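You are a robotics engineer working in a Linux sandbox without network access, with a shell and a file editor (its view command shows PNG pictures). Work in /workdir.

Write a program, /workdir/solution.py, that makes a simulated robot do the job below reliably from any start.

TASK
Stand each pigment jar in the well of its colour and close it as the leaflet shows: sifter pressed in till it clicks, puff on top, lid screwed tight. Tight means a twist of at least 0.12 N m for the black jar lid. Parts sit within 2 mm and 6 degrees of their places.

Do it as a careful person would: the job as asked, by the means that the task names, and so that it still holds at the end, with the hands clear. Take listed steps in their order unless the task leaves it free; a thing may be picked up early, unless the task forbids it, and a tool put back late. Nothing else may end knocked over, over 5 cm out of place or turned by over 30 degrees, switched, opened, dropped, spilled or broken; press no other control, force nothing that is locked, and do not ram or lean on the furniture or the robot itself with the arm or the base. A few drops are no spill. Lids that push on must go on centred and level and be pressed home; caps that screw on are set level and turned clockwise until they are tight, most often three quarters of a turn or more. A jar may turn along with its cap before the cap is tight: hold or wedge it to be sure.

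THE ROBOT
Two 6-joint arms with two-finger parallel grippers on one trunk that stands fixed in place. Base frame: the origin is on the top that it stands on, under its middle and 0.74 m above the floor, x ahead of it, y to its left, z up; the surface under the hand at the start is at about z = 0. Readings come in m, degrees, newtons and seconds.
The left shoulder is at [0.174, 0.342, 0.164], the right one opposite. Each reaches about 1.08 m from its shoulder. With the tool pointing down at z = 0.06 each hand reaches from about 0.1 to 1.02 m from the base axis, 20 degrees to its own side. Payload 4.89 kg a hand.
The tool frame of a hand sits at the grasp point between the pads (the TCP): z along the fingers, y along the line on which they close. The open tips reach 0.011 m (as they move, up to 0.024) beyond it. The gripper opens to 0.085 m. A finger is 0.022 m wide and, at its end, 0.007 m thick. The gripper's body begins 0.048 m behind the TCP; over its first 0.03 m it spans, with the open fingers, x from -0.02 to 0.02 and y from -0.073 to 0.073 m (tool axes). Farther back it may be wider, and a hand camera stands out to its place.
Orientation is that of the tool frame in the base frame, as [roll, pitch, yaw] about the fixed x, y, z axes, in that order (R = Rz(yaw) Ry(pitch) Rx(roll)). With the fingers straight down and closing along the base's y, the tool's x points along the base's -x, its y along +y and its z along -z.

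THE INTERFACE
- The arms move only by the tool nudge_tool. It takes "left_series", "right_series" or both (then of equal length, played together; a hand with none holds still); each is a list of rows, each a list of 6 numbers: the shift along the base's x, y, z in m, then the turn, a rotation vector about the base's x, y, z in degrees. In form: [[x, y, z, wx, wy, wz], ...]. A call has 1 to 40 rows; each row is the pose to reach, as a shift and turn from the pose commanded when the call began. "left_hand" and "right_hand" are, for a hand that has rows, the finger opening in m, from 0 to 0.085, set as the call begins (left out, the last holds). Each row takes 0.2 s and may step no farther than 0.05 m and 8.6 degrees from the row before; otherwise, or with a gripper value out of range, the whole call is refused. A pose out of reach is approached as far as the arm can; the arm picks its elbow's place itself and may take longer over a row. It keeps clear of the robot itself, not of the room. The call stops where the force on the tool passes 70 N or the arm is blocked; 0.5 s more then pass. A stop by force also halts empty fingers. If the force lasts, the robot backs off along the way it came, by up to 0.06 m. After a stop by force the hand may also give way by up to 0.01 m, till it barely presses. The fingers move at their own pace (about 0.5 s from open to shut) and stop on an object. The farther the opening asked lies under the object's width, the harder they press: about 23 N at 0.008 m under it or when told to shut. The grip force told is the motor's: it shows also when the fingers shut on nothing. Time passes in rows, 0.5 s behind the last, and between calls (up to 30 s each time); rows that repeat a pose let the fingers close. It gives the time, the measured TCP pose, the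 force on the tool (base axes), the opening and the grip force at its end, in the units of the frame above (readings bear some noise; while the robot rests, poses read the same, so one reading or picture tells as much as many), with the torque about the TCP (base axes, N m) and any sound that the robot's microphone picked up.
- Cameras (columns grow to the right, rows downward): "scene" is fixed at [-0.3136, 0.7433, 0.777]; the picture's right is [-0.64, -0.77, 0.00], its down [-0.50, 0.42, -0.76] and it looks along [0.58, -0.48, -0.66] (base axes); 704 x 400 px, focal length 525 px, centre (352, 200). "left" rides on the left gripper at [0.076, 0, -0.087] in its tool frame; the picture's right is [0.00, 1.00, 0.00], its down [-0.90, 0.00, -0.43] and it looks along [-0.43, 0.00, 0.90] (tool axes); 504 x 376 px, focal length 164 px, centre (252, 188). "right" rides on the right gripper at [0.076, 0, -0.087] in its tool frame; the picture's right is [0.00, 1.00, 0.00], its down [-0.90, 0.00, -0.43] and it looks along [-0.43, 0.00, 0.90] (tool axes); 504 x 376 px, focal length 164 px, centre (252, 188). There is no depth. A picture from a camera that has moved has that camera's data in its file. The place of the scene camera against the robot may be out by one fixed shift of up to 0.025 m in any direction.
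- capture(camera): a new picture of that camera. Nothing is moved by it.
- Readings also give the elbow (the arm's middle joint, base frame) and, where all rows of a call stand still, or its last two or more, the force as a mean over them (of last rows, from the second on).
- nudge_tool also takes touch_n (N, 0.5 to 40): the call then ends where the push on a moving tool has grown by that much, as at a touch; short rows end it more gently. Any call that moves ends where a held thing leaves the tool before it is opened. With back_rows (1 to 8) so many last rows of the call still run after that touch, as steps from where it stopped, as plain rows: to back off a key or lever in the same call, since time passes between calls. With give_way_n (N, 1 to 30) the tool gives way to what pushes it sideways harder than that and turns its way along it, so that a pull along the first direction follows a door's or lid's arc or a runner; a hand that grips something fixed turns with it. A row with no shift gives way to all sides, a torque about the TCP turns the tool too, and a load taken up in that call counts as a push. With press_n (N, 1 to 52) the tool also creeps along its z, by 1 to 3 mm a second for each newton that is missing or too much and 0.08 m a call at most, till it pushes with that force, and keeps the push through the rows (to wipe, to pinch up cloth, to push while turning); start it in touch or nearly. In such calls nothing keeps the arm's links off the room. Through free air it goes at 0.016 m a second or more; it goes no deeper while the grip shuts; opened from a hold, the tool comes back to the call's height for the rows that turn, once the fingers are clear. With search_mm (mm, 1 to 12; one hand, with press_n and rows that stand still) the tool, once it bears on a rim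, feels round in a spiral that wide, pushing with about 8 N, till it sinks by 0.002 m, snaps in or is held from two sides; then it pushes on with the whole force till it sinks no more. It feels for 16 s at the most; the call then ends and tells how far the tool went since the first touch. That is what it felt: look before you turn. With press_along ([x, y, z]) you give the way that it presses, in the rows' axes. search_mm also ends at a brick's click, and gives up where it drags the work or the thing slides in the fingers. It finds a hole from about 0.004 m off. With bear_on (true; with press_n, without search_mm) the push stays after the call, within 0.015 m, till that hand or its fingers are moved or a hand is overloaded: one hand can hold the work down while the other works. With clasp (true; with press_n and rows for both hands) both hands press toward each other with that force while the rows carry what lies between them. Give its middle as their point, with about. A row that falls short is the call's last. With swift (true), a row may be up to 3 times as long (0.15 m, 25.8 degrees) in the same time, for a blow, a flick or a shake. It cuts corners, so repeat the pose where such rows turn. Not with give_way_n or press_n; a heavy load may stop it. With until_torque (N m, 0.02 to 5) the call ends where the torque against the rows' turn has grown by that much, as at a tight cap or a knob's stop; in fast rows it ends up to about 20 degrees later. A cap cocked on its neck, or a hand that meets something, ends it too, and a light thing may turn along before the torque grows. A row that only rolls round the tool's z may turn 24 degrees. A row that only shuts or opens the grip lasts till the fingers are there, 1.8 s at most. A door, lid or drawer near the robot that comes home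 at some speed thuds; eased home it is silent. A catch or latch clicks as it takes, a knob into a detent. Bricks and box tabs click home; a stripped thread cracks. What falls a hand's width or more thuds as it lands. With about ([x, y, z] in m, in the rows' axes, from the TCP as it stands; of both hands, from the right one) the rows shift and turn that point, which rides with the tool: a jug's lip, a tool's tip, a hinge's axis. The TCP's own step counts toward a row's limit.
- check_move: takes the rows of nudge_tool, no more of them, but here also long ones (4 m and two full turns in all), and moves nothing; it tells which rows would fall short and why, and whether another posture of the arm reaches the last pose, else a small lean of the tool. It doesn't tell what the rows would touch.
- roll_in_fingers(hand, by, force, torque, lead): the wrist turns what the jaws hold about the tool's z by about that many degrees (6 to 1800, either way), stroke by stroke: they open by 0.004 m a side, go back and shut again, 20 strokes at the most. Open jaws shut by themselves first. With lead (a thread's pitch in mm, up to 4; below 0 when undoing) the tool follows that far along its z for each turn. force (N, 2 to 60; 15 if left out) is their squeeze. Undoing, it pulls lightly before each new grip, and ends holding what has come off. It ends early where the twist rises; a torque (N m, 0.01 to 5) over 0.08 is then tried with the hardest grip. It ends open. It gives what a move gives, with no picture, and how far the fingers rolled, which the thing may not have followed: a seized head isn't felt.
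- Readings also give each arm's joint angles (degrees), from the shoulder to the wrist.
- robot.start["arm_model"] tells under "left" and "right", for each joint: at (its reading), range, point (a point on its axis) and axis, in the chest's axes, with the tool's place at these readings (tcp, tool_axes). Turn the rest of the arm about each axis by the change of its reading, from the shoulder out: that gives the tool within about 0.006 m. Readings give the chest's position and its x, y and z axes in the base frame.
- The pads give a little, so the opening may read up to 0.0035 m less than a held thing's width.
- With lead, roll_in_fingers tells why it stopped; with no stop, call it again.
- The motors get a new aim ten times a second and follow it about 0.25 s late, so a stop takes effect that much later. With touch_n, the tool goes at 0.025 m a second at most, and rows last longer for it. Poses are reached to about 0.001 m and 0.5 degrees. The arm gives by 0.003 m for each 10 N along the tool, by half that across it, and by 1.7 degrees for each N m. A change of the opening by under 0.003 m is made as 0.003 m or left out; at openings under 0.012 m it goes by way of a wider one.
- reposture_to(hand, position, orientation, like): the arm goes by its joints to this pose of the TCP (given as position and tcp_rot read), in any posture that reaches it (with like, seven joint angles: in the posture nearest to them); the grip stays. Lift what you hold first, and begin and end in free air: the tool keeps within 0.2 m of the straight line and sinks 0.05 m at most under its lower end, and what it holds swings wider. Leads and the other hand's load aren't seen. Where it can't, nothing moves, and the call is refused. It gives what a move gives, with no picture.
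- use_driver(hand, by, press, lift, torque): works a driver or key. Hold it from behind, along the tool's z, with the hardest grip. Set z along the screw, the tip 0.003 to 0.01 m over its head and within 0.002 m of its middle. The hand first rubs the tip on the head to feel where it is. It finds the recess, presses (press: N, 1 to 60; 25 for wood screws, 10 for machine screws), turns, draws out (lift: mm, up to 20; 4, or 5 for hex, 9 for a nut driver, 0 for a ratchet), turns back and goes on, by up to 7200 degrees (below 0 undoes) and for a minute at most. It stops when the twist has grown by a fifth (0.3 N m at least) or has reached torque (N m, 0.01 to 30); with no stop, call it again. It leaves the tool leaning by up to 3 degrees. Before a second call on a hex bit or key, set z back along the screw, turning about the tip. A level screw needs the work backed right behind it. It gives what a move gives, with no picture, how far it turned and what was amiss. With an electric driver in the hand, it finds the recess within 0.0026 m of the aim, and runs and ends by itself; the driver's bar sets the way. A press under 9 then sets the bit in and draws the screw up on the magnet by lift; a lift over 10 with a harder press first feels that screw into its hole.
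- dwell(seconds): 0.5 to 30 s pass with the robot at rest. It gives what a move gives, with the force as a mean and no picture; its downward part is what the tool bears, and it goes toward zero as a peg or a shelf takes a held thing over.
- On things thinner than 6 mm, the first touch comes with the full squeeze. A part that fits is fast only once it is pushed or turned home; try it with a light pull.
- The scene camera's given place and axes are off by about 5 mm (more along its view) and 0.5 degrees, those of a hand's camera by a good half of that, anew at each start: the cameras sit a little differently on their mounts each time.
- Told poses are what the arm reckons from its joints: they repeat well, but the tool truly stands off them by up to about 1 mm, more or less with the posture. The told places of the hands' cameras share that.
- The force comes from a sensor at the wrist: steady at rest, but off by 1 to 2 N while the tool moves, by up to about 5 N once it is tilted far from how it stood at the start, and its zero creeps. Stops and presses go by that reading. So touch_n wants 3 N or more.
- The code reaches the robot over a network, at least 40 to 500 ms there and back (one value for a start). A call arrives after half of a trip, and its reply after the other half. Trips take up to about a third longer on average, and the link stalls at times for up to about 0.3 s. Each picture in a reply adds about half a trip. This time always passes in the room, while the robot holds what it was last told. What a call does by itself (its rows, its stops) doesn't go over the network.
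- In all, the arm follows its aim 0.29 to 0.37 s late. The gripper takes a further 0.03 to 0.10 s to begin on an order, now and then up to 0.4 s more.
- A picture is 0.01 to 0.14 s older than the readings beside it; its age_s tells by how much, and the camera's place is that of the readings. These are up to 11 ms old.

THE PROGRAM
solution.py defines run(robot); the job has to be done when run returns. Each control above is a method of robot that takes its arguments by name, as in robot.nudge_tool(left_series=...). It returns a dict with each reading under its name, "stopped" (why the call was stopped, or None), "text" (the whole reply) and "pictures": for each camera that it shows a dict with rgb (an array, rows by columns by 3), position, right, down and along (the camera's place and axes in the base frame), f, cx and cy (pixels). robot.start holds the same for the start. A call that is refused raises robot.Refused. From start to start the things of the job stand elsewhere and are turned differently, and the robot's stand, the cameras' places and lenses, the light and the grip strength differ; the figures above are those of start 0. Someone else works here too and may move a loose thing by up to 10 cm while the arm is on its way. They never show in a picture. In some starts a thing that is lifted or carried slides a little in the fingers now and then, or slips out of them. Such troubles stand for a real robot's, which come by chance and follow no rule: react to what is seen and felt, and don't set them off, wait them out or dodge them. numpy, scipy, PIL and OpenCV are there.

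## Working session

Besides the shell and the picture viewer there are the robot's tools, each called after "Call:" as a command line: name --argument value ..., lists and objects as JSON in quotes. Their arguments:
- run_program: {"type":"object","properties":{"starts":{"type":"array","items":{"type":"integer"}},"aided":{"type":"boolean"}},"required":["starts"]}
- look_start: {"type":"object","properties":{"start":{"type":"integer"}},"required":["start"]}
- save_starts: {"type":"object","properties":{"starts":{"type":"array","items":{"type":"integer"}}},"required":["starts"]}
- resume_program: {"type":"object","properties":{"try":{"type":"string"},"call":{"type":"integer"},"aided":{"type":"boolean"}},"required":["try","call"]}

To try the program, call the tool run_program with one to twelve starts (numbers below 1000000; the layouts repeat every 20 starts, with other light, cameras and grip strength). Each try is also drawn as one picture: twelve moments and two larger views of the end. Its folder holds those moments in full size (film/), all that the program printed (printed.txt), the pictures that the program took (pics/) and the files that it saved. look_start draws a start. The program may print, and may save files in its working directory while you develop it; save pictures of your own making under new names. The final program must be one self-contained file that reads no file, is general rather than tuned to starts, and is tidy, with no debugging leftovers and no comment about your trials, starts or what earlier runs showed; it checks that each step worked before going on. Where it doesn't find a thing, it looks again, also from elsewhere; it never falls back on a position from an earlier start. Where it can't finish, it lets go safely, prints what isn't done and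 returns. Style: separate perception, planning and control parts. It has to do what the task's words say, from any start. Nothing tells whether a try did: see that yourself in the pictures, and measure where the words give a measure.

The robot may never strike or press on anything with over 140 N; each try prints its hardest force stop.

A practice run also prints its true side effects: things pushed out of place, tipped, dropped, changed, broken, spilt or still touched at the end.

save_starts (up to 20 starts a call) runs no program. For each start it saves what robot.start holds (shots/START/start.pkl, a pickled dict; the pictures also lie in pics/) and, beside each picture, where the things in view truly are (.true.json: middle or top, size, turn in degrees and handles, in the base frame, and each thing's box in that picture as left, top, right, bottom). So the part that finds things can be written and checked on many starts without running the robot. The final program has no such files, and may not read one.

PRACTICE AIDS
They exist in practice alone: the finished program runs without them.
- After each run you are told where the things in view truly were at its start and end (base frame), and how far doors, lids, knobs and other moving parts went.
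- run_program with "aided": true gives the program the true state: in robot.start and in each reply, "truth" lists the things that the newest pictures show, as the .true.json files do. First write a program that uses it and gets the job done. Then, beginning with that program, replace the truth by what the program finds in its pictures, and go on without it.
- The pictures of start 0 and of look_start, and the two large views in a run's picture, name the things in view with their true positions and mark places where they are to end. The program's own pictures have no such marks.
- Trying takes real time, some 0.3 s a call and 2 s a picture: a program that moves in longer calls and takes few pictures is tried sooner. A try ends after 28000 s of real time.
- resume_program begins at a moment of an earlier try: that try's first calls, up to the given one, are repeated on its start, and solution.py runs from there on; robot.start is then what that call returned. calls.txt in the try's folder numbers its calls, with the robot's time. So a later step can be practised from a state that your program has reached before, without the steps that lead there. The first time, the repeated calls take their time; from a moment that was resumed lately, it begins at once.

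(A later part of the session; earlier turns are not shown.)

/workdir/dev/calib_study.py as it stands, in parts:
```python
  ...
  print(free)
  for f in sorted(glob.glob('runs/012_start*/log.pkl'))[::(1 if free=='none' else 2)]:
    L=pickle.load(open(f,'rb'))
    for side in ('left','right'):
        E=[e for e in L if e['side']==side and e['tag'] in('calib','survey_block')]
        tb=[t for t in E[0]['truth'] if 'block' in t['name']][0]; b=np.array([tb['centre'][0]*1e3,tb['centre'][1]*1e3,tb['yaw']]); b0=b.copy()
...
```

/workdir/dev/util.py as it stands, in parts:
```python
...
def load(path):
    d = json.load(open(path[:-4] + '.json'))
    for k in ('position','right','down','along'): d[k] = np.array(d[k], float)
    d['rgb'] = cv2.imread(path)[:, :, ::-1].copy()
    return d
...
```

```bash
mkdir -p /workdir/src; cd /workdir; cat > src/a_head.py <<'E'
"""Stands five pigment jars in their wells and closes each with a sifter, a puff and a lid.

Parts: geometry (shared), perception, planning, control, and the job that joins them.
Lengths are in metres, angles in degrees, places in the robot's base frame.
"""
from dataclasses import dataclass, field, replace
from itertools import combinations, permutations

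import cv2
import numpy as np
from scipy.ndimage import gaussian_filter1d, map_coordinates
from scipy.optimize import least_squares, linear_sum_assignment
from scipy.spatial.transform import Rotation

# ======================================================================================
# Geometry
# ======================================================================================

UP = np.array([0.0, 0.0, 1.0])
WORK_AREA = np.array([[0.08, -0.40], [0.56, 0.70]])

TRAY_FLOOR = 0.004
PUFF_STAND = 0.008
BLOCK_TOP = 0.0193
BLOCK_HALF = np.array([0.095, 0.062])
WELL_FLOOR = 0.0102
WELLS = np.array([[-2, 1], [0, 1], [2, 1], [-1, -1], [1, -1]]) * 0.031
STRIPS = WELLS - [0.0, 0.024]
STRIP_HALF = np.array([0.0172, 0.003])
JAR_BODY = 0.016
HUES = {"pink": 0.0, "red": 37.0, "yellow": 86.0, "teal": 211.0, "purple": 310.0}


@dataclass(frozen=True)
class Kind:
    """A sort of part: its size, and how the fingers take it."""
    name: str
    width: float
    height: float
    mark: float      # height over its foot of the mark by which it is measured
    seat: float      # height of its foot where it is let go in the assembly
    bite: float      # height of the fingers' edge over its foot
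    squeeze: float   # opening asked for to hold it


JAR = Kind("jar", 0.034, 0.028, 0.028, WELL_FLOOR, 0.0085, 0.020)
SIFTER = Kind("sifter", 0.0268, 0.009, 0.006, 0.0345, 0.0048, 0.018)
PUFF = Kind("puff", 0.020, 0.008, 0.008, 0.0390, 0.0032, 0.017)
LID = Kind("lid", 0.034, 0.0215, 0.0215, 0.0345, 0.0095, 0.020)
KINDS = (JAR, SIFTER, PUFF, LID)


def unit(angle):
    """Level unit vector(s) with that heading."""
    a = np.radians(angle)
    return np.stack([np.cos(a), np.sin(a), np.zeros_like(a)], -1)


def turned(points, angle):
    """Plane points turned about the origin."""
    c, s, _ = unit(angle)
    return np.asarray(points) @ np.array([[c, s], [-s, c]])


def lifted(points, z):
    """Plane points put at height z."""
    points = np.asarray(points, float)[..., :2]
    return np.concatenate([points, np.full(points.shape[:-1] + (1,), z)], -1)


def wrap(angle, period=360.0):
    return (angle + period / 2) % period - period / 2


def apart(a, b):
    """Level distance between two places."""
    return float(np.hypot(a[0] - b[0], a[1] - b[1]))


@dataclass
class Part:
    """A part that stands upright; foot is the middle of its underside."""
    kind: Kind
    foot: np.ndarray
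    yaw: float = 0.0
    colour: str = ""
    score: float = 0.0


@dataclass
class Block:
    centre: np.ndarray
    yaw: float
    colours: tuple = ()

    def place(self, points):
        return self.centre + turned(points, self.yaw)

    def well(self, index):
        return self.place(WELLS[index])

    def covers(self, point, margin=0.0):
        return bool(np.all(np.abs(turned(point[:2] - self.centre, -self.yaw)) < BLOCK_HALF + margin))


E
cat > src/b_see.py <<'E'
# ======================================================================================
# Perception
# ======================================================================================

CAMERA_PLACE = np.array([0.0764, 0.0, -0.087])
CAMERA_AXES = np.array([[0.0, -0.9026, -0.4305], [1.0, 0.0, 0.0], [0.0, -0.4305, 0.9026]])
OPPONENT = np.array([[1, -1, 0], [1, 1, -2]]) / np.sqrt([[2], [6]])
CLEAR_ROWS = 205  # the fingers show below this row of a hand's picture


class View:
    """A hand camera's picture with the tool pose that it was taken from.

    mount corrects the camera's place on the hand: a shift and a turn (six numbers).
    """

    def __init__(self, picture, tcp, mount):
        told = np.stack([picture["right"], picture["down"], picture["along"]], 1)
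        self.tool = Rotation.from_matrix(told @ CAMERA_AXES.T).as_matrix()
        self.tcp = np.array(tcp, float)
        self.focal = picture["f"]
        self.middle = np.array([picture["cx"], picture["cy"]]) - 0.5
        self.set_mount(mount)

        rgb = np.asarray(picture["rgb"], np.float32)[..., :3]
        top = np.log(rgb[:CLEAR_ROWS] + 8).reshape(-1, 3)
        light = top.mean(1)
        cast = np.median((top - light[:, None])[light >= np.percentile(light, 40)], 0)
        self.rgb = ((rgb + 8) * np.exp(-cast)).astype(np.float32)
        logs = np.log(self.rgb)
        self.light = np.log(self.rgb @ np.float32([0.299, 0.587, 0.114]))
        self.white = logs.min(2)
        self.warm = logs[..., 0] - logs[..., 2]
        self.chroma = (logs @ OPPONENT.T).astype(np.float32)
        self.vivid = np.linalg.norm(self.chroma, axis=2)

    def set_mount(self, mount):
        self.eye = self.tcp + self.tool @ (CAMERA_PLACE + mount[:3])
        self.axes = self.tool @ CAMERA_AXES @ Rotation.from_rotvec(mount[3:], degrees=True).as_matrix()

    def project(self, points):
        seen = (points - self.eye) @ self.axes
        return self.middle + self.focal * seen[..., :2] / np.maximum(seen[..., 2:], 1e-4)

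    def on_plane(self, pixels, z):
        rays = lifted((pixels - self.middle) / self.focal, 1.0) @ self.axes.T
        return self.eye + rays * (z - self.eye[2]) / rays[..., 2:]

    def sample(self, image, points):
        """The image's values at points in space; NaN outside the picture."""
        pixels = self.project(points)
        if image.ndim == 3:
            return np.stack([self.sample(image[..., i], points) for i in range(image.shape[2])], -1)
        return map_coordinates(image, [pixels[..., 1], pixels[..., 0]], order=1, cval=np.nan)

    def plan(self, image, area, z, cell):
        """The image as seen from above on the plane z; rows run along x, columns along y."""
        xs, ys = (np.arange(area[0][i], area[1][i], cell) for i in (0, 1))
        grid = lifted(np.stack(np.meshgrid(xs, ys, indexing="ij"), -1), z)
        pixels = self.project(grid).astype(np.float32)
        return cv2.remap(image, pixels[..., 0], pixels[..., 1], cv2.INTER_LINEAR, borderMode=cv2.BORDER_REPLICATE)

    def shows(self, point, margin=8):
        column, row = self.project(point)
        return margin < column < self.light.shape[1] - margin and margin < row < self.light.shape[0] - margin

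    def slant(self, point):
        """Level offset of the line of sight for each metre of height."""
        return (self.eye[:2] - point[:2]) / (self.eye[2] - point[2])


def hue_gaps(chroma):
    """Angles between the hue of chroma and each of the pigments' hues."""
    hue = np.degrees(np.arctan2(chroma[..., 1], chroma[..., 0]))
    return np.abs(wrap(hue[..., None] - np.array(list(HUES.values()))))


def find_edges(view, image, points, normals, reach, ridge=False):
    """Offsets along the normals to the steepest rise (or to a ridge) and how strong it is."""
    cell, pad = 0.0001, 20
    steps = cell * np.arange(-round(reach / cell) - pad, round(reach / cell) + pad + 1)
    profiles = view.sample(image, points[:, None] + steps[:, None] * normals[:, None])
    if ridge:
        response = -100 * gaussian_filter1d(profiles, 7, axis=1, order=2, truncate=2.8)
        response += 100 * profiles * gaussian_filter1d(np.ones(99), 7, order=2, truncate=2.8)[50]
    else:
        response = 10 * gaussian_filter1d(profiles, 5, axis=1, order=1)
    response = np.nan_to_num(response[:, pad:-pad])
    best = response.argmax(1)
    inside = (best > 0) & (best < response.shape[1] - 1)
    return steps[pad:-pad][best], response.max(1) * inside


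def solve_robustly(design, values, scale):
    """Linear fit that disregards stray values; gives the solution and the residuals."""
    weights = np.ones(len(values))
    for spread in scale * np.array([8, 4, 2, 1.4, 1, 1]):
        normal = design.T @ (design * weights[:, None]) + 1e-9 * np.eye(design.shape[1])
        solution = np.linalg.solve(normal, design.T @ (values * weights))
        residuals = values - design @ solution
        weights = 1 / (1 + (residuals / spread) ** 2) ** 2
    return solution, residuals


# ---- the block -----------------------------------------------------------------------

def strip_sections():
    """Cross-sections of the colour strips in the block's frame: middle, direction, half length."""
    sections = []
    for strip in STRIPS:
        sections += [(strip + [x, 0], [0.0, 1.0], STRIP_HALF[1]) for x in np.linspace(-0.014, 0.014, 15)]
        sections += [(strip + [0, y], [1.0, 0.0], STRIP_HALF[0]) for y in np.linspace(-0.0014, 0.0014, 5)]
    return [np.array(column) for column in zip(*sections)]


SECTION_MIDDLES, SECTION_WAYS, SECTION_HALVES = strip_sections()


def fit_block(view, guess, reaches=(0.0045, 0.003, 0.0015)):
    """Fits the block to its colour strips. Gives (block, sections used, their pixels) or None."""
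    block, scale = guess, 1.0
    for reach in reaches:
        middles = lifted(block.place(SECTION_MIDDLES * scale), BLOCK_TOP)
        ways = lifted(turned(SECTION_WAYS, block.yaw), 0.0)
        ends = ways * SECTION_HALVES[:, None] * scale
        (ahead, rise_a), (behind, rise_b) = (
            find_edges(view, view.white, middles + side * ends, side * ways, reach) for side in (1, -1))
        offsets = (ahead - behind) / 2
        found = middles + ways * offsets[:, None]
        used = ((np.minimum(rise_a, rise_b) > 0.08) & (np.abs(ahead + behind + 0.0008) < 0.0022)
                & (view.sample(view.vivid, found) > 0.22))
        if used.sum() < 20:
            return None
        arms = middles[:, :2] - block.centre
        design = np.c_[ways[:, :2], (turned(arms, 90) * ways[:, :2]).sum(1), (arms * ways[:, :2]).sum(1)]
        prior = np.array([[0, 0, 0, 0.01]])
        step, residuals = solve_robustly(np.r_[design[used], prior], np.r_[offsets[used], 0.01 * (1 - scale)], 0.0003)
        block = Block(block.centre + step[:2], block.yaw + np.degrees(step[2]), block.colours)
        scale += step[3]
    used[used] = np.abs(residuals[:-1]) < 0.0006
    ends_seen = (used & (SECTION_WAYS[:, 0] > 0)).reshape(len(STRIPS), -1).sum(1)
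    sides_seen = (used & (SECTION_WAYS[:, 1] > 0)).reshape(len(STRIPS), -1).sum(1)
    if (ends_seen >= 2).sum() < 2 or (sides_seen >= 6).sum() < 2 or abs(scale - 1) > 0.08:
        return None
    return block, used, view.project(found[used])


def guess_blocks(view):
    """Rough poses of the block, best first, from the pattern of colour patches."""
    cell = 0.002
    chroma = view.plan(view.chroma, WORK_AREA, BLOCK_TOP, cell)
    gaps = hue_gaps(chroma)
    labels = np.where((np.linalg.norm(chroma, axis=2) > 0.3) & (gaps.min(2) < 18), gaps.argmin(2), -1)
    patches = []
    for colour in range(len(HUES)):
        mask = cv2.morphologyEx((labels == colour).astype(np.uint8), cv2.MORPH_CLOSE, np.ones((5, 5)))
        _, _, stats, middles = cv2.connectedComponentsWithStats(mask)
        patches += [(colour, WORK_AREA[0] + cell * middle[::-1])
                    for stat, middle in zip(stats[1:], middles[1:]) if 100 < stat[4] < 900]

    inner = np.array([(x, y) for x in (-0.011, 0, 0.011) for y in (-0.024, -0.011, 0, 0.011)])
    outer = np.array([(x, y) for x in (-0.027, 0.027) for y in (-0.02, 0, 0.015)])

    def labels_at(block, offsets):
        cells = np.rint((block.place(WELLS[:, None] + offsets) - WORK_AREA[0]) / cell).astype(int)
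        return labels[tuple(np.clip(cells, 0, np.array(labels.shape) - 1).transpose(2, 0, 1))]

    guesses, marks = [], WELLS - [0.0, 0.004]
    for (colour_a, a), (colour_b, b) in combinations(patches, 2):
        for i, j in permutations(range(len(WELLS)), 2):
            if colour_a == colour_b or abs(apart(a, b) - apart(marks[i], marks[j])) > 0.011:
                continue
            yaw = np.degrees(np.arctan2(*(b - a)[::-1]) - np.arctan2(*(marks[j] - marks[i])[::-1]))
            block = Block((a + b) / 2 - turned((marks[i] + marks[j]) / 2, yaw), wrap(yaw))
            votes = (labels_at(block, inner)[..., None] == np.arange(len(HUES))).mean(1)
            wells, colours = linear_sum_assignment(-votes)
            block.colours = tuple(list(HUES)[c] for c in colours)
            score = votes[wells, colours].mean() - (labels_at(block, outer) >= 0).mean()
            if (votes[wells, colours] > 0.2).sum() >= 4:
                guesses.append((score, block))
    return [block for _, block in sorted(guesses, key=lambda guess: -guess[0])]


def find_block(view, known=None):
    """The best fit of the block in the view, as fit_block gives it, or None."""
    fit = known and fit_block(view, known)
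    if fit and apart(fit[0].centre, known.centre) < 0.002:
        return fit
    fits = [fit_block(view, guess) for guess in guess_blocks(view)[:8]]
    fits = [fit for fit in fits if fit and (not known or fit[0].colours == known.colours)]
    return max(fits, key=lambda fit: fit[1].sum(), default=None)


def calibrate(sightings):
    """The camera's mount from (view, block fit) pairs of a block at rest, and the worst view's misfit."""
    def residuals(values):
        block, misfits = Block(values[6:8] / 1000, values[8]), []
        for view, (_, used, pixels) in sightings:
            view.set_mount(np.r_[values[:3] / 1000, values[3:6]])
            gaps = view.on_plane(pixels, BLOCK_TOP)[:, :2] - block.place(SECTION_MIDDLES[used])
            misfits.append(1000 * (gaps * turned(SECTION_WAYS[used], block.yaw)).sum(1))
        return misfits

    first = sightings[0][1][0]
    values = least_squares(lambda v: np.concatenate(residuals(v) + [v[:3] / 10, v[3:6]]),
                           np.r_[np.zeros(6), first.centre * 1000, first.yaw], loss="soft_l1", f_scale=0.3).x
    misfit = max(np.sqrt(np.mean(np.square(r))) for r in residuals(values)) / 1000
    return np.r_[values[:3] / 1000, values[3:6]], misfit


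E
cat > dev/t_block.py <<'E'
import pickle,glob,time
exec(open('src/a_head.py').read()+open('src/b_see.py').read())
np.set_printoptions(suppress=True,linewidth=200,precision=2)
ALL=[];MO={}
for f in sorted(glob.glob('runs/012_start*/log.pkl')):
    L=pickle.load(open(f,'rb'))
    for side in ('left','right'):
        E=[e for e in L if e['side']==side and e['tag'] in('calib','survey_block')]
        tb=[t for t in E[0]['truth'] if 'block' in t['name']][0]
        S=[];t0=time.time()
        for e in E:
            v=View(e['pic'],e['pos'],np.zeros(6)); fit=find_block(v)
            if fit: S.append((v,fit))
        m,mis=calibrate(S); n=[int(s[1][1].sum()) for s in S]
        S=[(v,fit_block(v,Block(np.array(tb['centre'][:2]),tb['yaw'],ft[0].colours))) for v,ft in S]; S=[s for s in S if s[1]]
        m,mis=calibrate(S); MO[f,side]=m; ALL.append(S)
        B=np.array([[*(ft[0].centre-tb['centre'][:2])*1e3,wrap(ft[0].yaw-tb['yaw'])] for v,ft in S])
        print(f[14:16],side[0],m[:3]*1e3,m[3:],round(mis*1e3,2),B.mean(0),B.std(0),n,''.join(c[:2] for c in S[0][1][0].colours),round(time.time()-t0,1))
pickle.dump(MO,open('dev/mounts.pkl','wb'))
G=[]
for S in ALL:
    idx=np.repeat(np.arange(5),20)
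    def res(x):
        b=Block(x[6:8]/1e3,x[8]); r=[]
        for v,(_,u,px) in S:
            v.set_mount(np.r_[x[:3]/1e3,x[3:6]]); v.focal=163.6*(1+x[11]/100)
            r.append(1e3*((v.on_plane(px,BLOCK_TOP)[:,:2]-b.place(SECTION_MIDDLES[u]*(1+x[9:11]/100)))*turned(SECTION_WAYS[u],b.yaw)).sum(1))
        return np.concatenate(r+[x[3:6],x[9:]*0.05])
    b=S[0][1][0]; G.append(least_squares(res,np.r_[np.zeros(6),b.centre*1e3,b.yaw,0,0,0],loss='soft_l1',f_scale=.3).x[9:])
print('scale x,y, f %',np.median(G,0),np.std(G,0))
E
python3 dev/t_block.py
```

```text
20 l [-0.67 -0.22 -0.89] [-0.13 -0.06  0.24] 0.24 [-0.17  0.12 -0.26] [0.09 0.03 0.03] [83, 94, 91, 97, 88, 86] reyetepupi 1.6
20 r [ 2.47 -0.93 -3.51] [-0.17  0.16  0.07] 0.19 [-0.49  0.26  0.41] [0.11 0.06 0.03] [84, 93, 97, 92, 91, 92] reyetepupi 1.5
21 l [2.62 0.9  1.28] [ 0.03 -0.02 -0.11] 0.22 [-0.47 -0.11 -0.27] [0.13 0.05 0.03] [92, 94, 97, 96, 96, 96] reyetepupi 1.7
21 r [-0.88  0.32  0.03] [-0.33 -0.11  0.11] 0.19 [-0.54 -0.42 -0.26] [0.14 0.05 0.03] [91, 95, 93, 100, 90, 88] reyetepupi 1.8
22 l [-2.34 -0.82 -1.76] [-0.14  0.16 -0.65] 0.13 [0.36 0.52 1.06] [0.06 0.04 0.01] [94, 92, 93, 94, 93, 93] reyetepupi 1.7
22 r [-3.65 -0.44  2.02] [ 0.06 -0.01  0.04] 0.21 [0.25 0.25 0.46] [0.11 0.05 0.02] [92, 90, 99, 98, 96, 96] reyetepupi 2.0
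24 l [-3.08 -1.67  4.51] [-0.06 -0.02 -0.02] 0.17 [ 0.18 -0.03  0.7 ] [0.1  0.06 0.03] [80, 82, 76, 91, 88, 80] reyetepupi 1.8
24 r [-1.42 -1.81  2.97] [ 0.07 -0.16  0.15] 0.15 [ 0.07 -0.04  0.24] [0.09 0.05 0.04] [68, 69, 73, 77, 70, 68] reyetepupi 1.8
26 l [-1.52  0.15  1.85] [ 0.1  -0.1  -0.05] 0.17 [ 0.94 -0.42  0.  ] [0.02 0.18 0.03] [85, 77, 85, 81, 63] reyetepupi 2.0
26 r [-5.05 -0.69  6.19] [ 0.32  0.88 -1.06] 0.32 [-0.59  0.5   1.44] [0.13 0.13 0.05] [74, 100, 83, 94, 93, 100] reyetepupi 2.4
29 l [ 2.32 -0.68 -2.32] [ 0.32 -0.   -0.26] 0.23 [-0.42  0.92 -0.05] [0.17 0.09 0.05] [86, 90, 92, 93, 87, 90] reyetepupi 2.1
29 r [-0.46 -1.3   3.9 ] [ 0.2  -0.16  0.1 ] 0.18 [ 0.47 -0.75 -0.12] [0.08 0.11 0.03] [98, 96, 100, 99, 95, 99] reyetepupi 1.7
34 l [1.46 3.82 0.35] [-0.19 -0.22 -0.14] 0.14 [-0.38 -0.35  0.03] [0.02 0.11 0.01] [77, 78, 84] reyetepupi 2.2
34 r [-2.41  0.16  4.09] [ 0.22  0.25 -0.03] 0.19 [ 0.41 -0.   -0.06] [0.06 0.11 0.05] [94, 96, 95, 90, 94, 93] reyetepupi 2.3
39 l [ 0.56  1.01 -2.8 ] [-0.04 -0.09 -0.03] 0.26 [ 0.2  -0.67 -0.19] [0.25 0.15 0.01] [73, 88, 90, 84, 83, 82] reyetepupi 2.5
39 r [-1.93  1.17  2.64] [-0.2  -0.24 -0.3 ] 0.23 [ 0.02 -0.98 -0.33] [0.13 0.07 0.03] [92, 96, 90, 95, 91, 91] reyetepupi 2.2
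scale x,y, f % [0.14 0.1  0.25] [0.41 0.44 0.49]
```

```bash
cd /workdir && ls && cat src/a_head.py src/b_see.py
```

```text
dev
montage.py
pics
runs
shots
solution.py
src
start0
"""Stands five pigment jars in their wells and closes each with a sifter, a puff and a lid.

Parts: geometry (shared), perception, planning, control, and the job that joins them.
Lengths are in metres, angles in degrees, places in the robot's base frame.
"""
from dataclasses import dataclass, field, replace
from itertools import combinations, permutations

import cv2
import numpy as np
from scipy.ndimage import gaussian_filter1d, map_coordinates
from scipy.optimize import least_squares, linear_sum_assignment
from scipy.spatial.transform import Rotation

# ======================================================================================
# Geometry
# ======================================================================================

UP = np.array([0.0, 0.0, 1.0])
WORK_AREA = np.array([[0.08, -0.40], [0.56, 0.70]])

TRAY_FLOOR = 0.004
PUFF_STAND = 0.008
BLOCK_TOP = 0.0193
BLOCK_HALF = np.array([0.095, 0.062])
WELL_FLOOR = 0.0102
WELLS = np.array([[-2, 1], [0, 1], [2, 1], [-1, -1], [1, -1]]) * 0.031
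STRIPS = WELLS - [0.0, 0.024]
STRIP_HALF = np.array([0.0172, 0.003])
JAR_BODY = 0.016
HUES = {"pink": 0.0, "red": 37.0, "yellow": 86.0, "teal": 211.0, "purple": 310.0}


@dataclass(frozen=True)
class Kind:
    """A sort of part: its size, and how the fingers take it."""
    name: str
    width: float
    height: float
    mark: float      # height over its foot of the mark by which it is measured
    seat: float      # height of its foot where it is let go in the assembly
    bite: float      # height of the fingers' edge over its foot
    squeeze: float   # opening asked for to hold it


JAR = Kind("jar", 0.034, 0.028, 0.028, WELL_FLOOR, 0.0085, 0.020)
SIFTER = Kind("sifter", 0.0268, 0.009, 0.006, 0.0345, 0.0048, 0.018)
PUFF = Kind("puff", 0.020, 0.008, 0.008, 0.0390, 0.0032, 0.017)
LID = Kind("lid", 0.034, 0.0215, 0.0215, 0.0345, 0.0095, 0.020)
KINDS = (JAR, SIFTER, PUFF, LID)


def unit(angle):
    """Level unit vector(s) with that heading."""
    a = np.radians(angle)
    return np.stack([np.cos(a), np.sin(a), np.zeros_like(a)], -1)


def turned(points, angle):
    """Plane points turned about the origin."""
    c, s, _ = unit(angle)
    return np.asarray(points) @ np.array([[c, s], [-s, c]])


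def lifted(points, z):
    """Plane points put at height z."""
    points = np.asarray(points, float)[..., :2]
    return np.concatenate([points, np.full(points.shape[:-1] + (1,), z)], -1)


def wrap(angle, period=360.0):
    return (angle + period / 2) % period - period / 2


def apart(a, b):
    """Level distance between two places."""
    return float(np.hypot(a[0] - b[0], a[1] - b[1]))


@dataclass
class Part:
    """A part that stands upright; foot is the middle of its underside."""
    kind: Kind
    foot: np.ndarray
    yaw: float = 0.0
    colour: str = ""
    score: float = 0.0


@dataclass
class Block:
    centre: np.ndarray
    yaw: float
    colours: tuple = ()

    def place(self, points):
        return self.centre + turned(points, self.yaw)

    def well(self, index):
        return self.place(WELLS[index])

    def covers(self, point, margin=0.0):
        return bool(np.all(np.abs(turned(point[:2] - self.centre, -self.yaw)) < BLOCK_HALF + margin))


# ======================================================================================
# Perception
# ======================================================================================

CAMERA_PLACE = np.array([0.0764, 0.0, -0.087])
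CAMERA_AXES = np.array([[0.0, -0.9026, -0.4305], [1.0, 0.0, 0.0], [0.0, -0.4305, 0.9026]])
OPPONENT = np.array([[1, -1, 0], [1, 1, -2]]) / np.sqrt([[2], [6]])
CLEAR_ROWS = 205  # the fingers show below this row of a hand's picture


class View:
    """A hand camera's picture with the tool pose that it was taken from.

    mount corrects the camera's place on the hand: a shift and a turn (six numbers).
    """

    def __init__(self, picture, tcp, mount):
        told = np.stack([picture["right"], picture["down"], picture["along"]], 1)
        self.tool = Rotation.from_matrix(told @ CAMERA_AXES.T).as_matrix()
        self.tcp = np.array(tcp, float)
        self.focal = picture["f"]
        self.middle = np.array([picture["cx"], picture["cy"]]) - 0.5
        self.set_mount(mount)

        rgb = np.asarray(picture["rgb"], np.float32)[..., :3]
        top = np.log(rgb[:CLEAR_ROWS] + 8).reshape(-1, 3)
        light = top.mean(1)
        cast = np.median((top - light[:, None])[light >= np.percentile(light, 40)], 0)
        self.rgb = ((rgb + 8) * np.exp(-cast)).astype(np.float32)
        logs = np.log(self.rgb)
        self.light = np.log(self.rgb @ np.float32([0.299, 0.587, 0.114]))
        self.white = logs.min(2)
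        self.warm = logs[..., 0] - logs[..., 2]
        self.chroma = (logs @ OPPONENT.T).astype(np.float32)
        self.vivid = np.linalg.norm(self.chroma, axis=2)

    def set_mount(self, mount):
        self.eye = self.tcp + self.tool @ (CAMERA_PLACE + mount[:3])
        self.axes = self.tool @ CAMERA_AXES @ Rotation.from_rotvec(mount[3:], degrees=True).as_matrix()

    def project(self, points):
        seen = (points - self.eye) @ self.axes
        return self.middle + self.focal * seen[..., :2] / np.maximum(seen[..., 2:], 1e-4)

    def on_plane(self, pixels, z):
        rays = lifted((pixels - self.middle) / self.focal, 1.0) @ self.axes.T
        return self.eye + rays * (z - self.eye[2]) / rays[..., 2:]

    def sample(self, image, points):
        """The image's values at points in space; NaN outside the picture."""
        pixels = self.project(points)
        if image.ndim == 3:
            return np.stack([self.sample(image[..., i], points) for i in range(image.shape[2])], -1)
        return map_coordinates(image, [pixels[..., 1], pixels[..., 0]], order=1, cval=np.nan)

    def plan(self, image, area, z, cell):
        """The image as seen from above on the plane z; rows run along x, columns along y."""
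        xs, ys = (np.arange(area[0][i], area[1][i], cell) for i in (0, 1))
        grid = lifted(np.stack(np.meshgrid(xs, ys, indexing="ij"), -1), z)
        pixels = self.project(grid).astype(np.float32)
        return cv2.remap(image, pixels[..., 0], pixels[..., 1], cv2.INTER_LINEAR, borderMode=cv2.BORDER_REPLICATE)

    def shows(self, point, margin=8):
        column, row = self.project(point)
        return margin < column < self.light.shape[1] - margin and margin < row < self.light.shape[0] - margin

    def slant(self, point):
        """Level offset of the line of sight for each metre of height."""
        return (self.eye[:2] - point[:2]) / (self.eye[2] - point[2])


def hue_gaps(chroma):
    """Angles between the hue of chroma and each of the pigments' hues."""
    hue = np.degrees(np.arctan2(chroma[..., 1], chroma[..., 0]))
    return np.abs(wrap(hue[..., None] - np.array(list(HUES.values()))))


def find_edges(view, image, points, normals, reach, ridge=False):
    """Offsets along the normals to the steepest rise (or to a ridge) and how strong it is."""
    cell, pad = 0.0001, 20
    steps = cell * np.arange(-round(reach / cell) - pad, round(reach / cell) + pad + 1)
    profiles = view.sample(image, points[:, None] + steps[:, None] * normals[:, None])
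    if ridge:
        response = -100 * gaussian_filter1d(profiles, 7, axis=1, order=2, truncate=2.8)
        response += 100 * profiles * gaussian_filter1d(np.ones(99), 7, order=2, truncate=2.8)[50]
    else:
        response = 10 * gaussian_filter1d(profiles, 5, axis=1, order=1)
    response = np.nan_to_num(response[:, pad:-pad])
    best = response.argmax(1)
    inside = (best > 0) & (best < response.shape[1] - 1)
    return steps[pad:-pad][best], response.max(1) * inside


def solve_robustly(design, values, scale):
    """Linear fit that disregards stray values; gives the solution and the residuals."""
    weights = np.ones(len(values))
    for spread in scale * np.array([8, 4, 2, 1.4, 1, 1]):
        normal = design.T @ (design * weights[:, None]) + 1e-9 * np.eye(design.shape[1])
        solution = np.linalg.solve(normal, design.T @ (values * weights))
        residuals = values - design @ solution
        weights = 1 / (1 + (residuals / spread) ** 2) ** 2
    return solution, residuals


# ---- the block -----------------------------------------------------------------------

def strip_sections():
    """Cross-sections of the colour strips in the block's frame: middle, direction, half length."""
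    sections = []
    for strip in STRIPS:
        sections += [(strip + [x, 0], [0.0, 1.0], STRIP_HALF[1]) for x in np.linspace(-0.014, 0.014, 15)]
        sections += [(strip + [0, y], [1.0, 0.0], STRIP_HALF[0]) for y in np.linspace(-0.0014, 0.0014, 5)]
    return [np.array(column) for column in zip(*sections)]


SECTION_MIDDLES, SECTION_WAYS, SECTION_HALVES = strip_sections()


def fit_block(view, guess, reaches=(0.0045, 0.003, 0.0015)):
    """Fits the block to its colour strips. Gives (block, sections used, their pixels) or None."""
    block, scale = guess, 1.0
    for reach in reaches:
        middles = lifted(block.place(SECTION_MIDDLES * scale), BLOCK_TOP)
        ways = lifted(turned(SECTION_WAYS, block.yaw), 0.0)
        ends = ways * SECTION_HALVES[:, None] * scale
        (ahead, rise_a), (behind, rise_b) = (
            find_edges(view, view.white, middles + side * ends, side * ways, reach) for side in (1, -1))
        offsets = (ahead - behind) / 2
        found = middles + ways * offsets[:, None]
        used = ((np.minimum(rise_a, rise_b) > 0.08) & (np.abs(ahead + behind + 0.0008) < 0.0022)
                & (view.sample(view.vivid, found) > 0.22))
        if used.sum() < 20:
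            return None
        arms = middles[:, :2] - block.centre
        design = np.c_[ways[:, :2], (turned(arms, 90) * ways[:, :2]).sum(1), (arms * ways[:, :2]).sum(1)]
        prior = np.array([[0, 0, 0, 0.01]])
        step, residuals = solve_robustly(np.r_[design[used], prior], np.r_[offsets[used], 0.01 * (1 - scale)], 0.0003)
        block = Block(block.centre + step[:2], block.yaw + np.degrees(step[2]), block.colours)
        scale += step[3]
    used[used] = np.abs(residuals[:-1]) < 0.0006
    ends_seen = (used & (SECTION_WAYS[:, 0] > 0)).reshape(len(STRIPS), -1).sum(1)
    sides_seen = (used & (SECTION_WAYS[:, 1] > 0)).reshape(len(STRIPS), -1).sum(1)
    if (ends_seen >= 2).sum() < 2 or (sides_seen >= 6).sum() < 2 or abs(scale - 1) > 0.08:
        return None
    return block, used, view.project(found[used])


def guess_blocks(view):
    """Rough poses of the block, best first, from the pattern of colour patches."""
    cell = 0.002
    chroma = view.plan(view.chroma, WORK_AREA, BLOCK_TOP, cell)
    gaps = hue_gaps(chroma)
    labels = np.where((np.linalg.norm(chroma, axis=2) > 0.3) & (gaps.min(2) < 18), gaps.argmin(2), -1)
    patches = []
    for colour in range(len(HUES)):
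        mask = cv2.morphologyEx((labels == colour).astype(np.uint8), cv2.MORPH_CLOSE, np.ones((5, 5)))
        _, _, stats, middles = cv2.connectedComponentsWithStats(mask)
        patches += [(colour, WORK_AREA[0] + cell * middle[::-1])
                    for stat, middle in zip(stats[1:], middles[1:]) if 100 < stat[4] < 900]

    inner = np.array([(x, y) for x in (-0.011, 0, 0.011) for y in (-0.024, -0.011, 0, 0.011)])
    outer = np.array([(x, y) for x in (-0.027, 0.027) for y in (-0.02, 0, 0.015)])

    def labels_at(block, offsets):
        cells = np.rint((block.place(WELLS[:, None] + offsets) - WORK_AREA[0]) / cell).astype(int)
        return labels[tuple(np.clip(cells, 0, np.array(labels.shape) - 1).transpose(2, 0, 1))]

    guesses, marks = [], WELLS - [0.0, 0.004]
    for (colour_a, a), (colour_b, b) in combinations(patches, 2):
        for i, j in permutations(range(len(WELLS)), 2):
            if colour_a == colour_b or abs(apart(a, b) - apart(marks[i], marks[j])) > 0.011:
                continue
            yaw = np.degrees(np.arctan2(*(b - a)[::-1]) - np.arctan2(*(marks[j] - marks[i])[::-1]))
            block = Block((a + b) / 2 - turned((marks[i] + marks[j]) / 2, yaw), wrap(yaw))
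            votes = (labels_at(block, inner)[..., None] == np.arange(len(HUES))).mean(1)
            wells, colours = linear_sum_assignment(-votes)
            block.colours = tuple(list(HUES)[c] for c in colours)
            score = votes[wells, colours].mean() - (labels_at(block, outer) >= 0).mean()
            if (votes[wells, colours] > 0.2).sum() >= 4:
                guesses.append((score, block))
    return [block for _, block in sorted(guesses, key=lambda guess: -guess[0])]


def find_block(view, known=None):
    """The best fit of the block in the view, as fit_block gives it, or None."""
    fit = known and fit_block(view, known)
    if fit and apart(fit[0].centre, known.centre) < 0.002:
        return fit
    fits = [fit_block(view, guess) for guess in guess_blocks(view)[:8]]
    fits = [fit for fit in fits if fit and (not known or fit[0].colours == known.colours)]
    return max(fits, key=lambda fit: fit[1].sum(), default=None)


def calibrate(sightings):
    """The camera's mount from (view, block fit) pairs of a block at rest, and the worst view's misfit."""
    def residuals(values):
        block, misfits = Block(values[6:8] / 1000, values[8]), []
        for view, (_, used, pixels) in sightings:
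            view.set_mount(np.r_[values[:3] / 1000, values[3:6]])
            gaps = view.on_plane(pixels, BLOCK_TOP)[:, :2] - block.place(SECTION_MIDDLES[used])
            misfits.append(1000 * (gaps * turned(SECTION_WAYS[used], block.yaw)).sum(1))
        return misfits

    first = sightings[0][1][0]
    values = least_squares(lambda v: np.concatenate(residuals(v) + [v[:3] / 10, v[3:6]]),
                           np.r_[np.zeros(6), first.centre * 1000, first.yaw], loss="soft_l1", f_scale=0.3).x
    misfit = max(np.sqrt(np.mean(np.square(r))) for r in residuals(values)) / 1000
    return np.r_[values[:3] / 1000, values[3:6]], misfit
```

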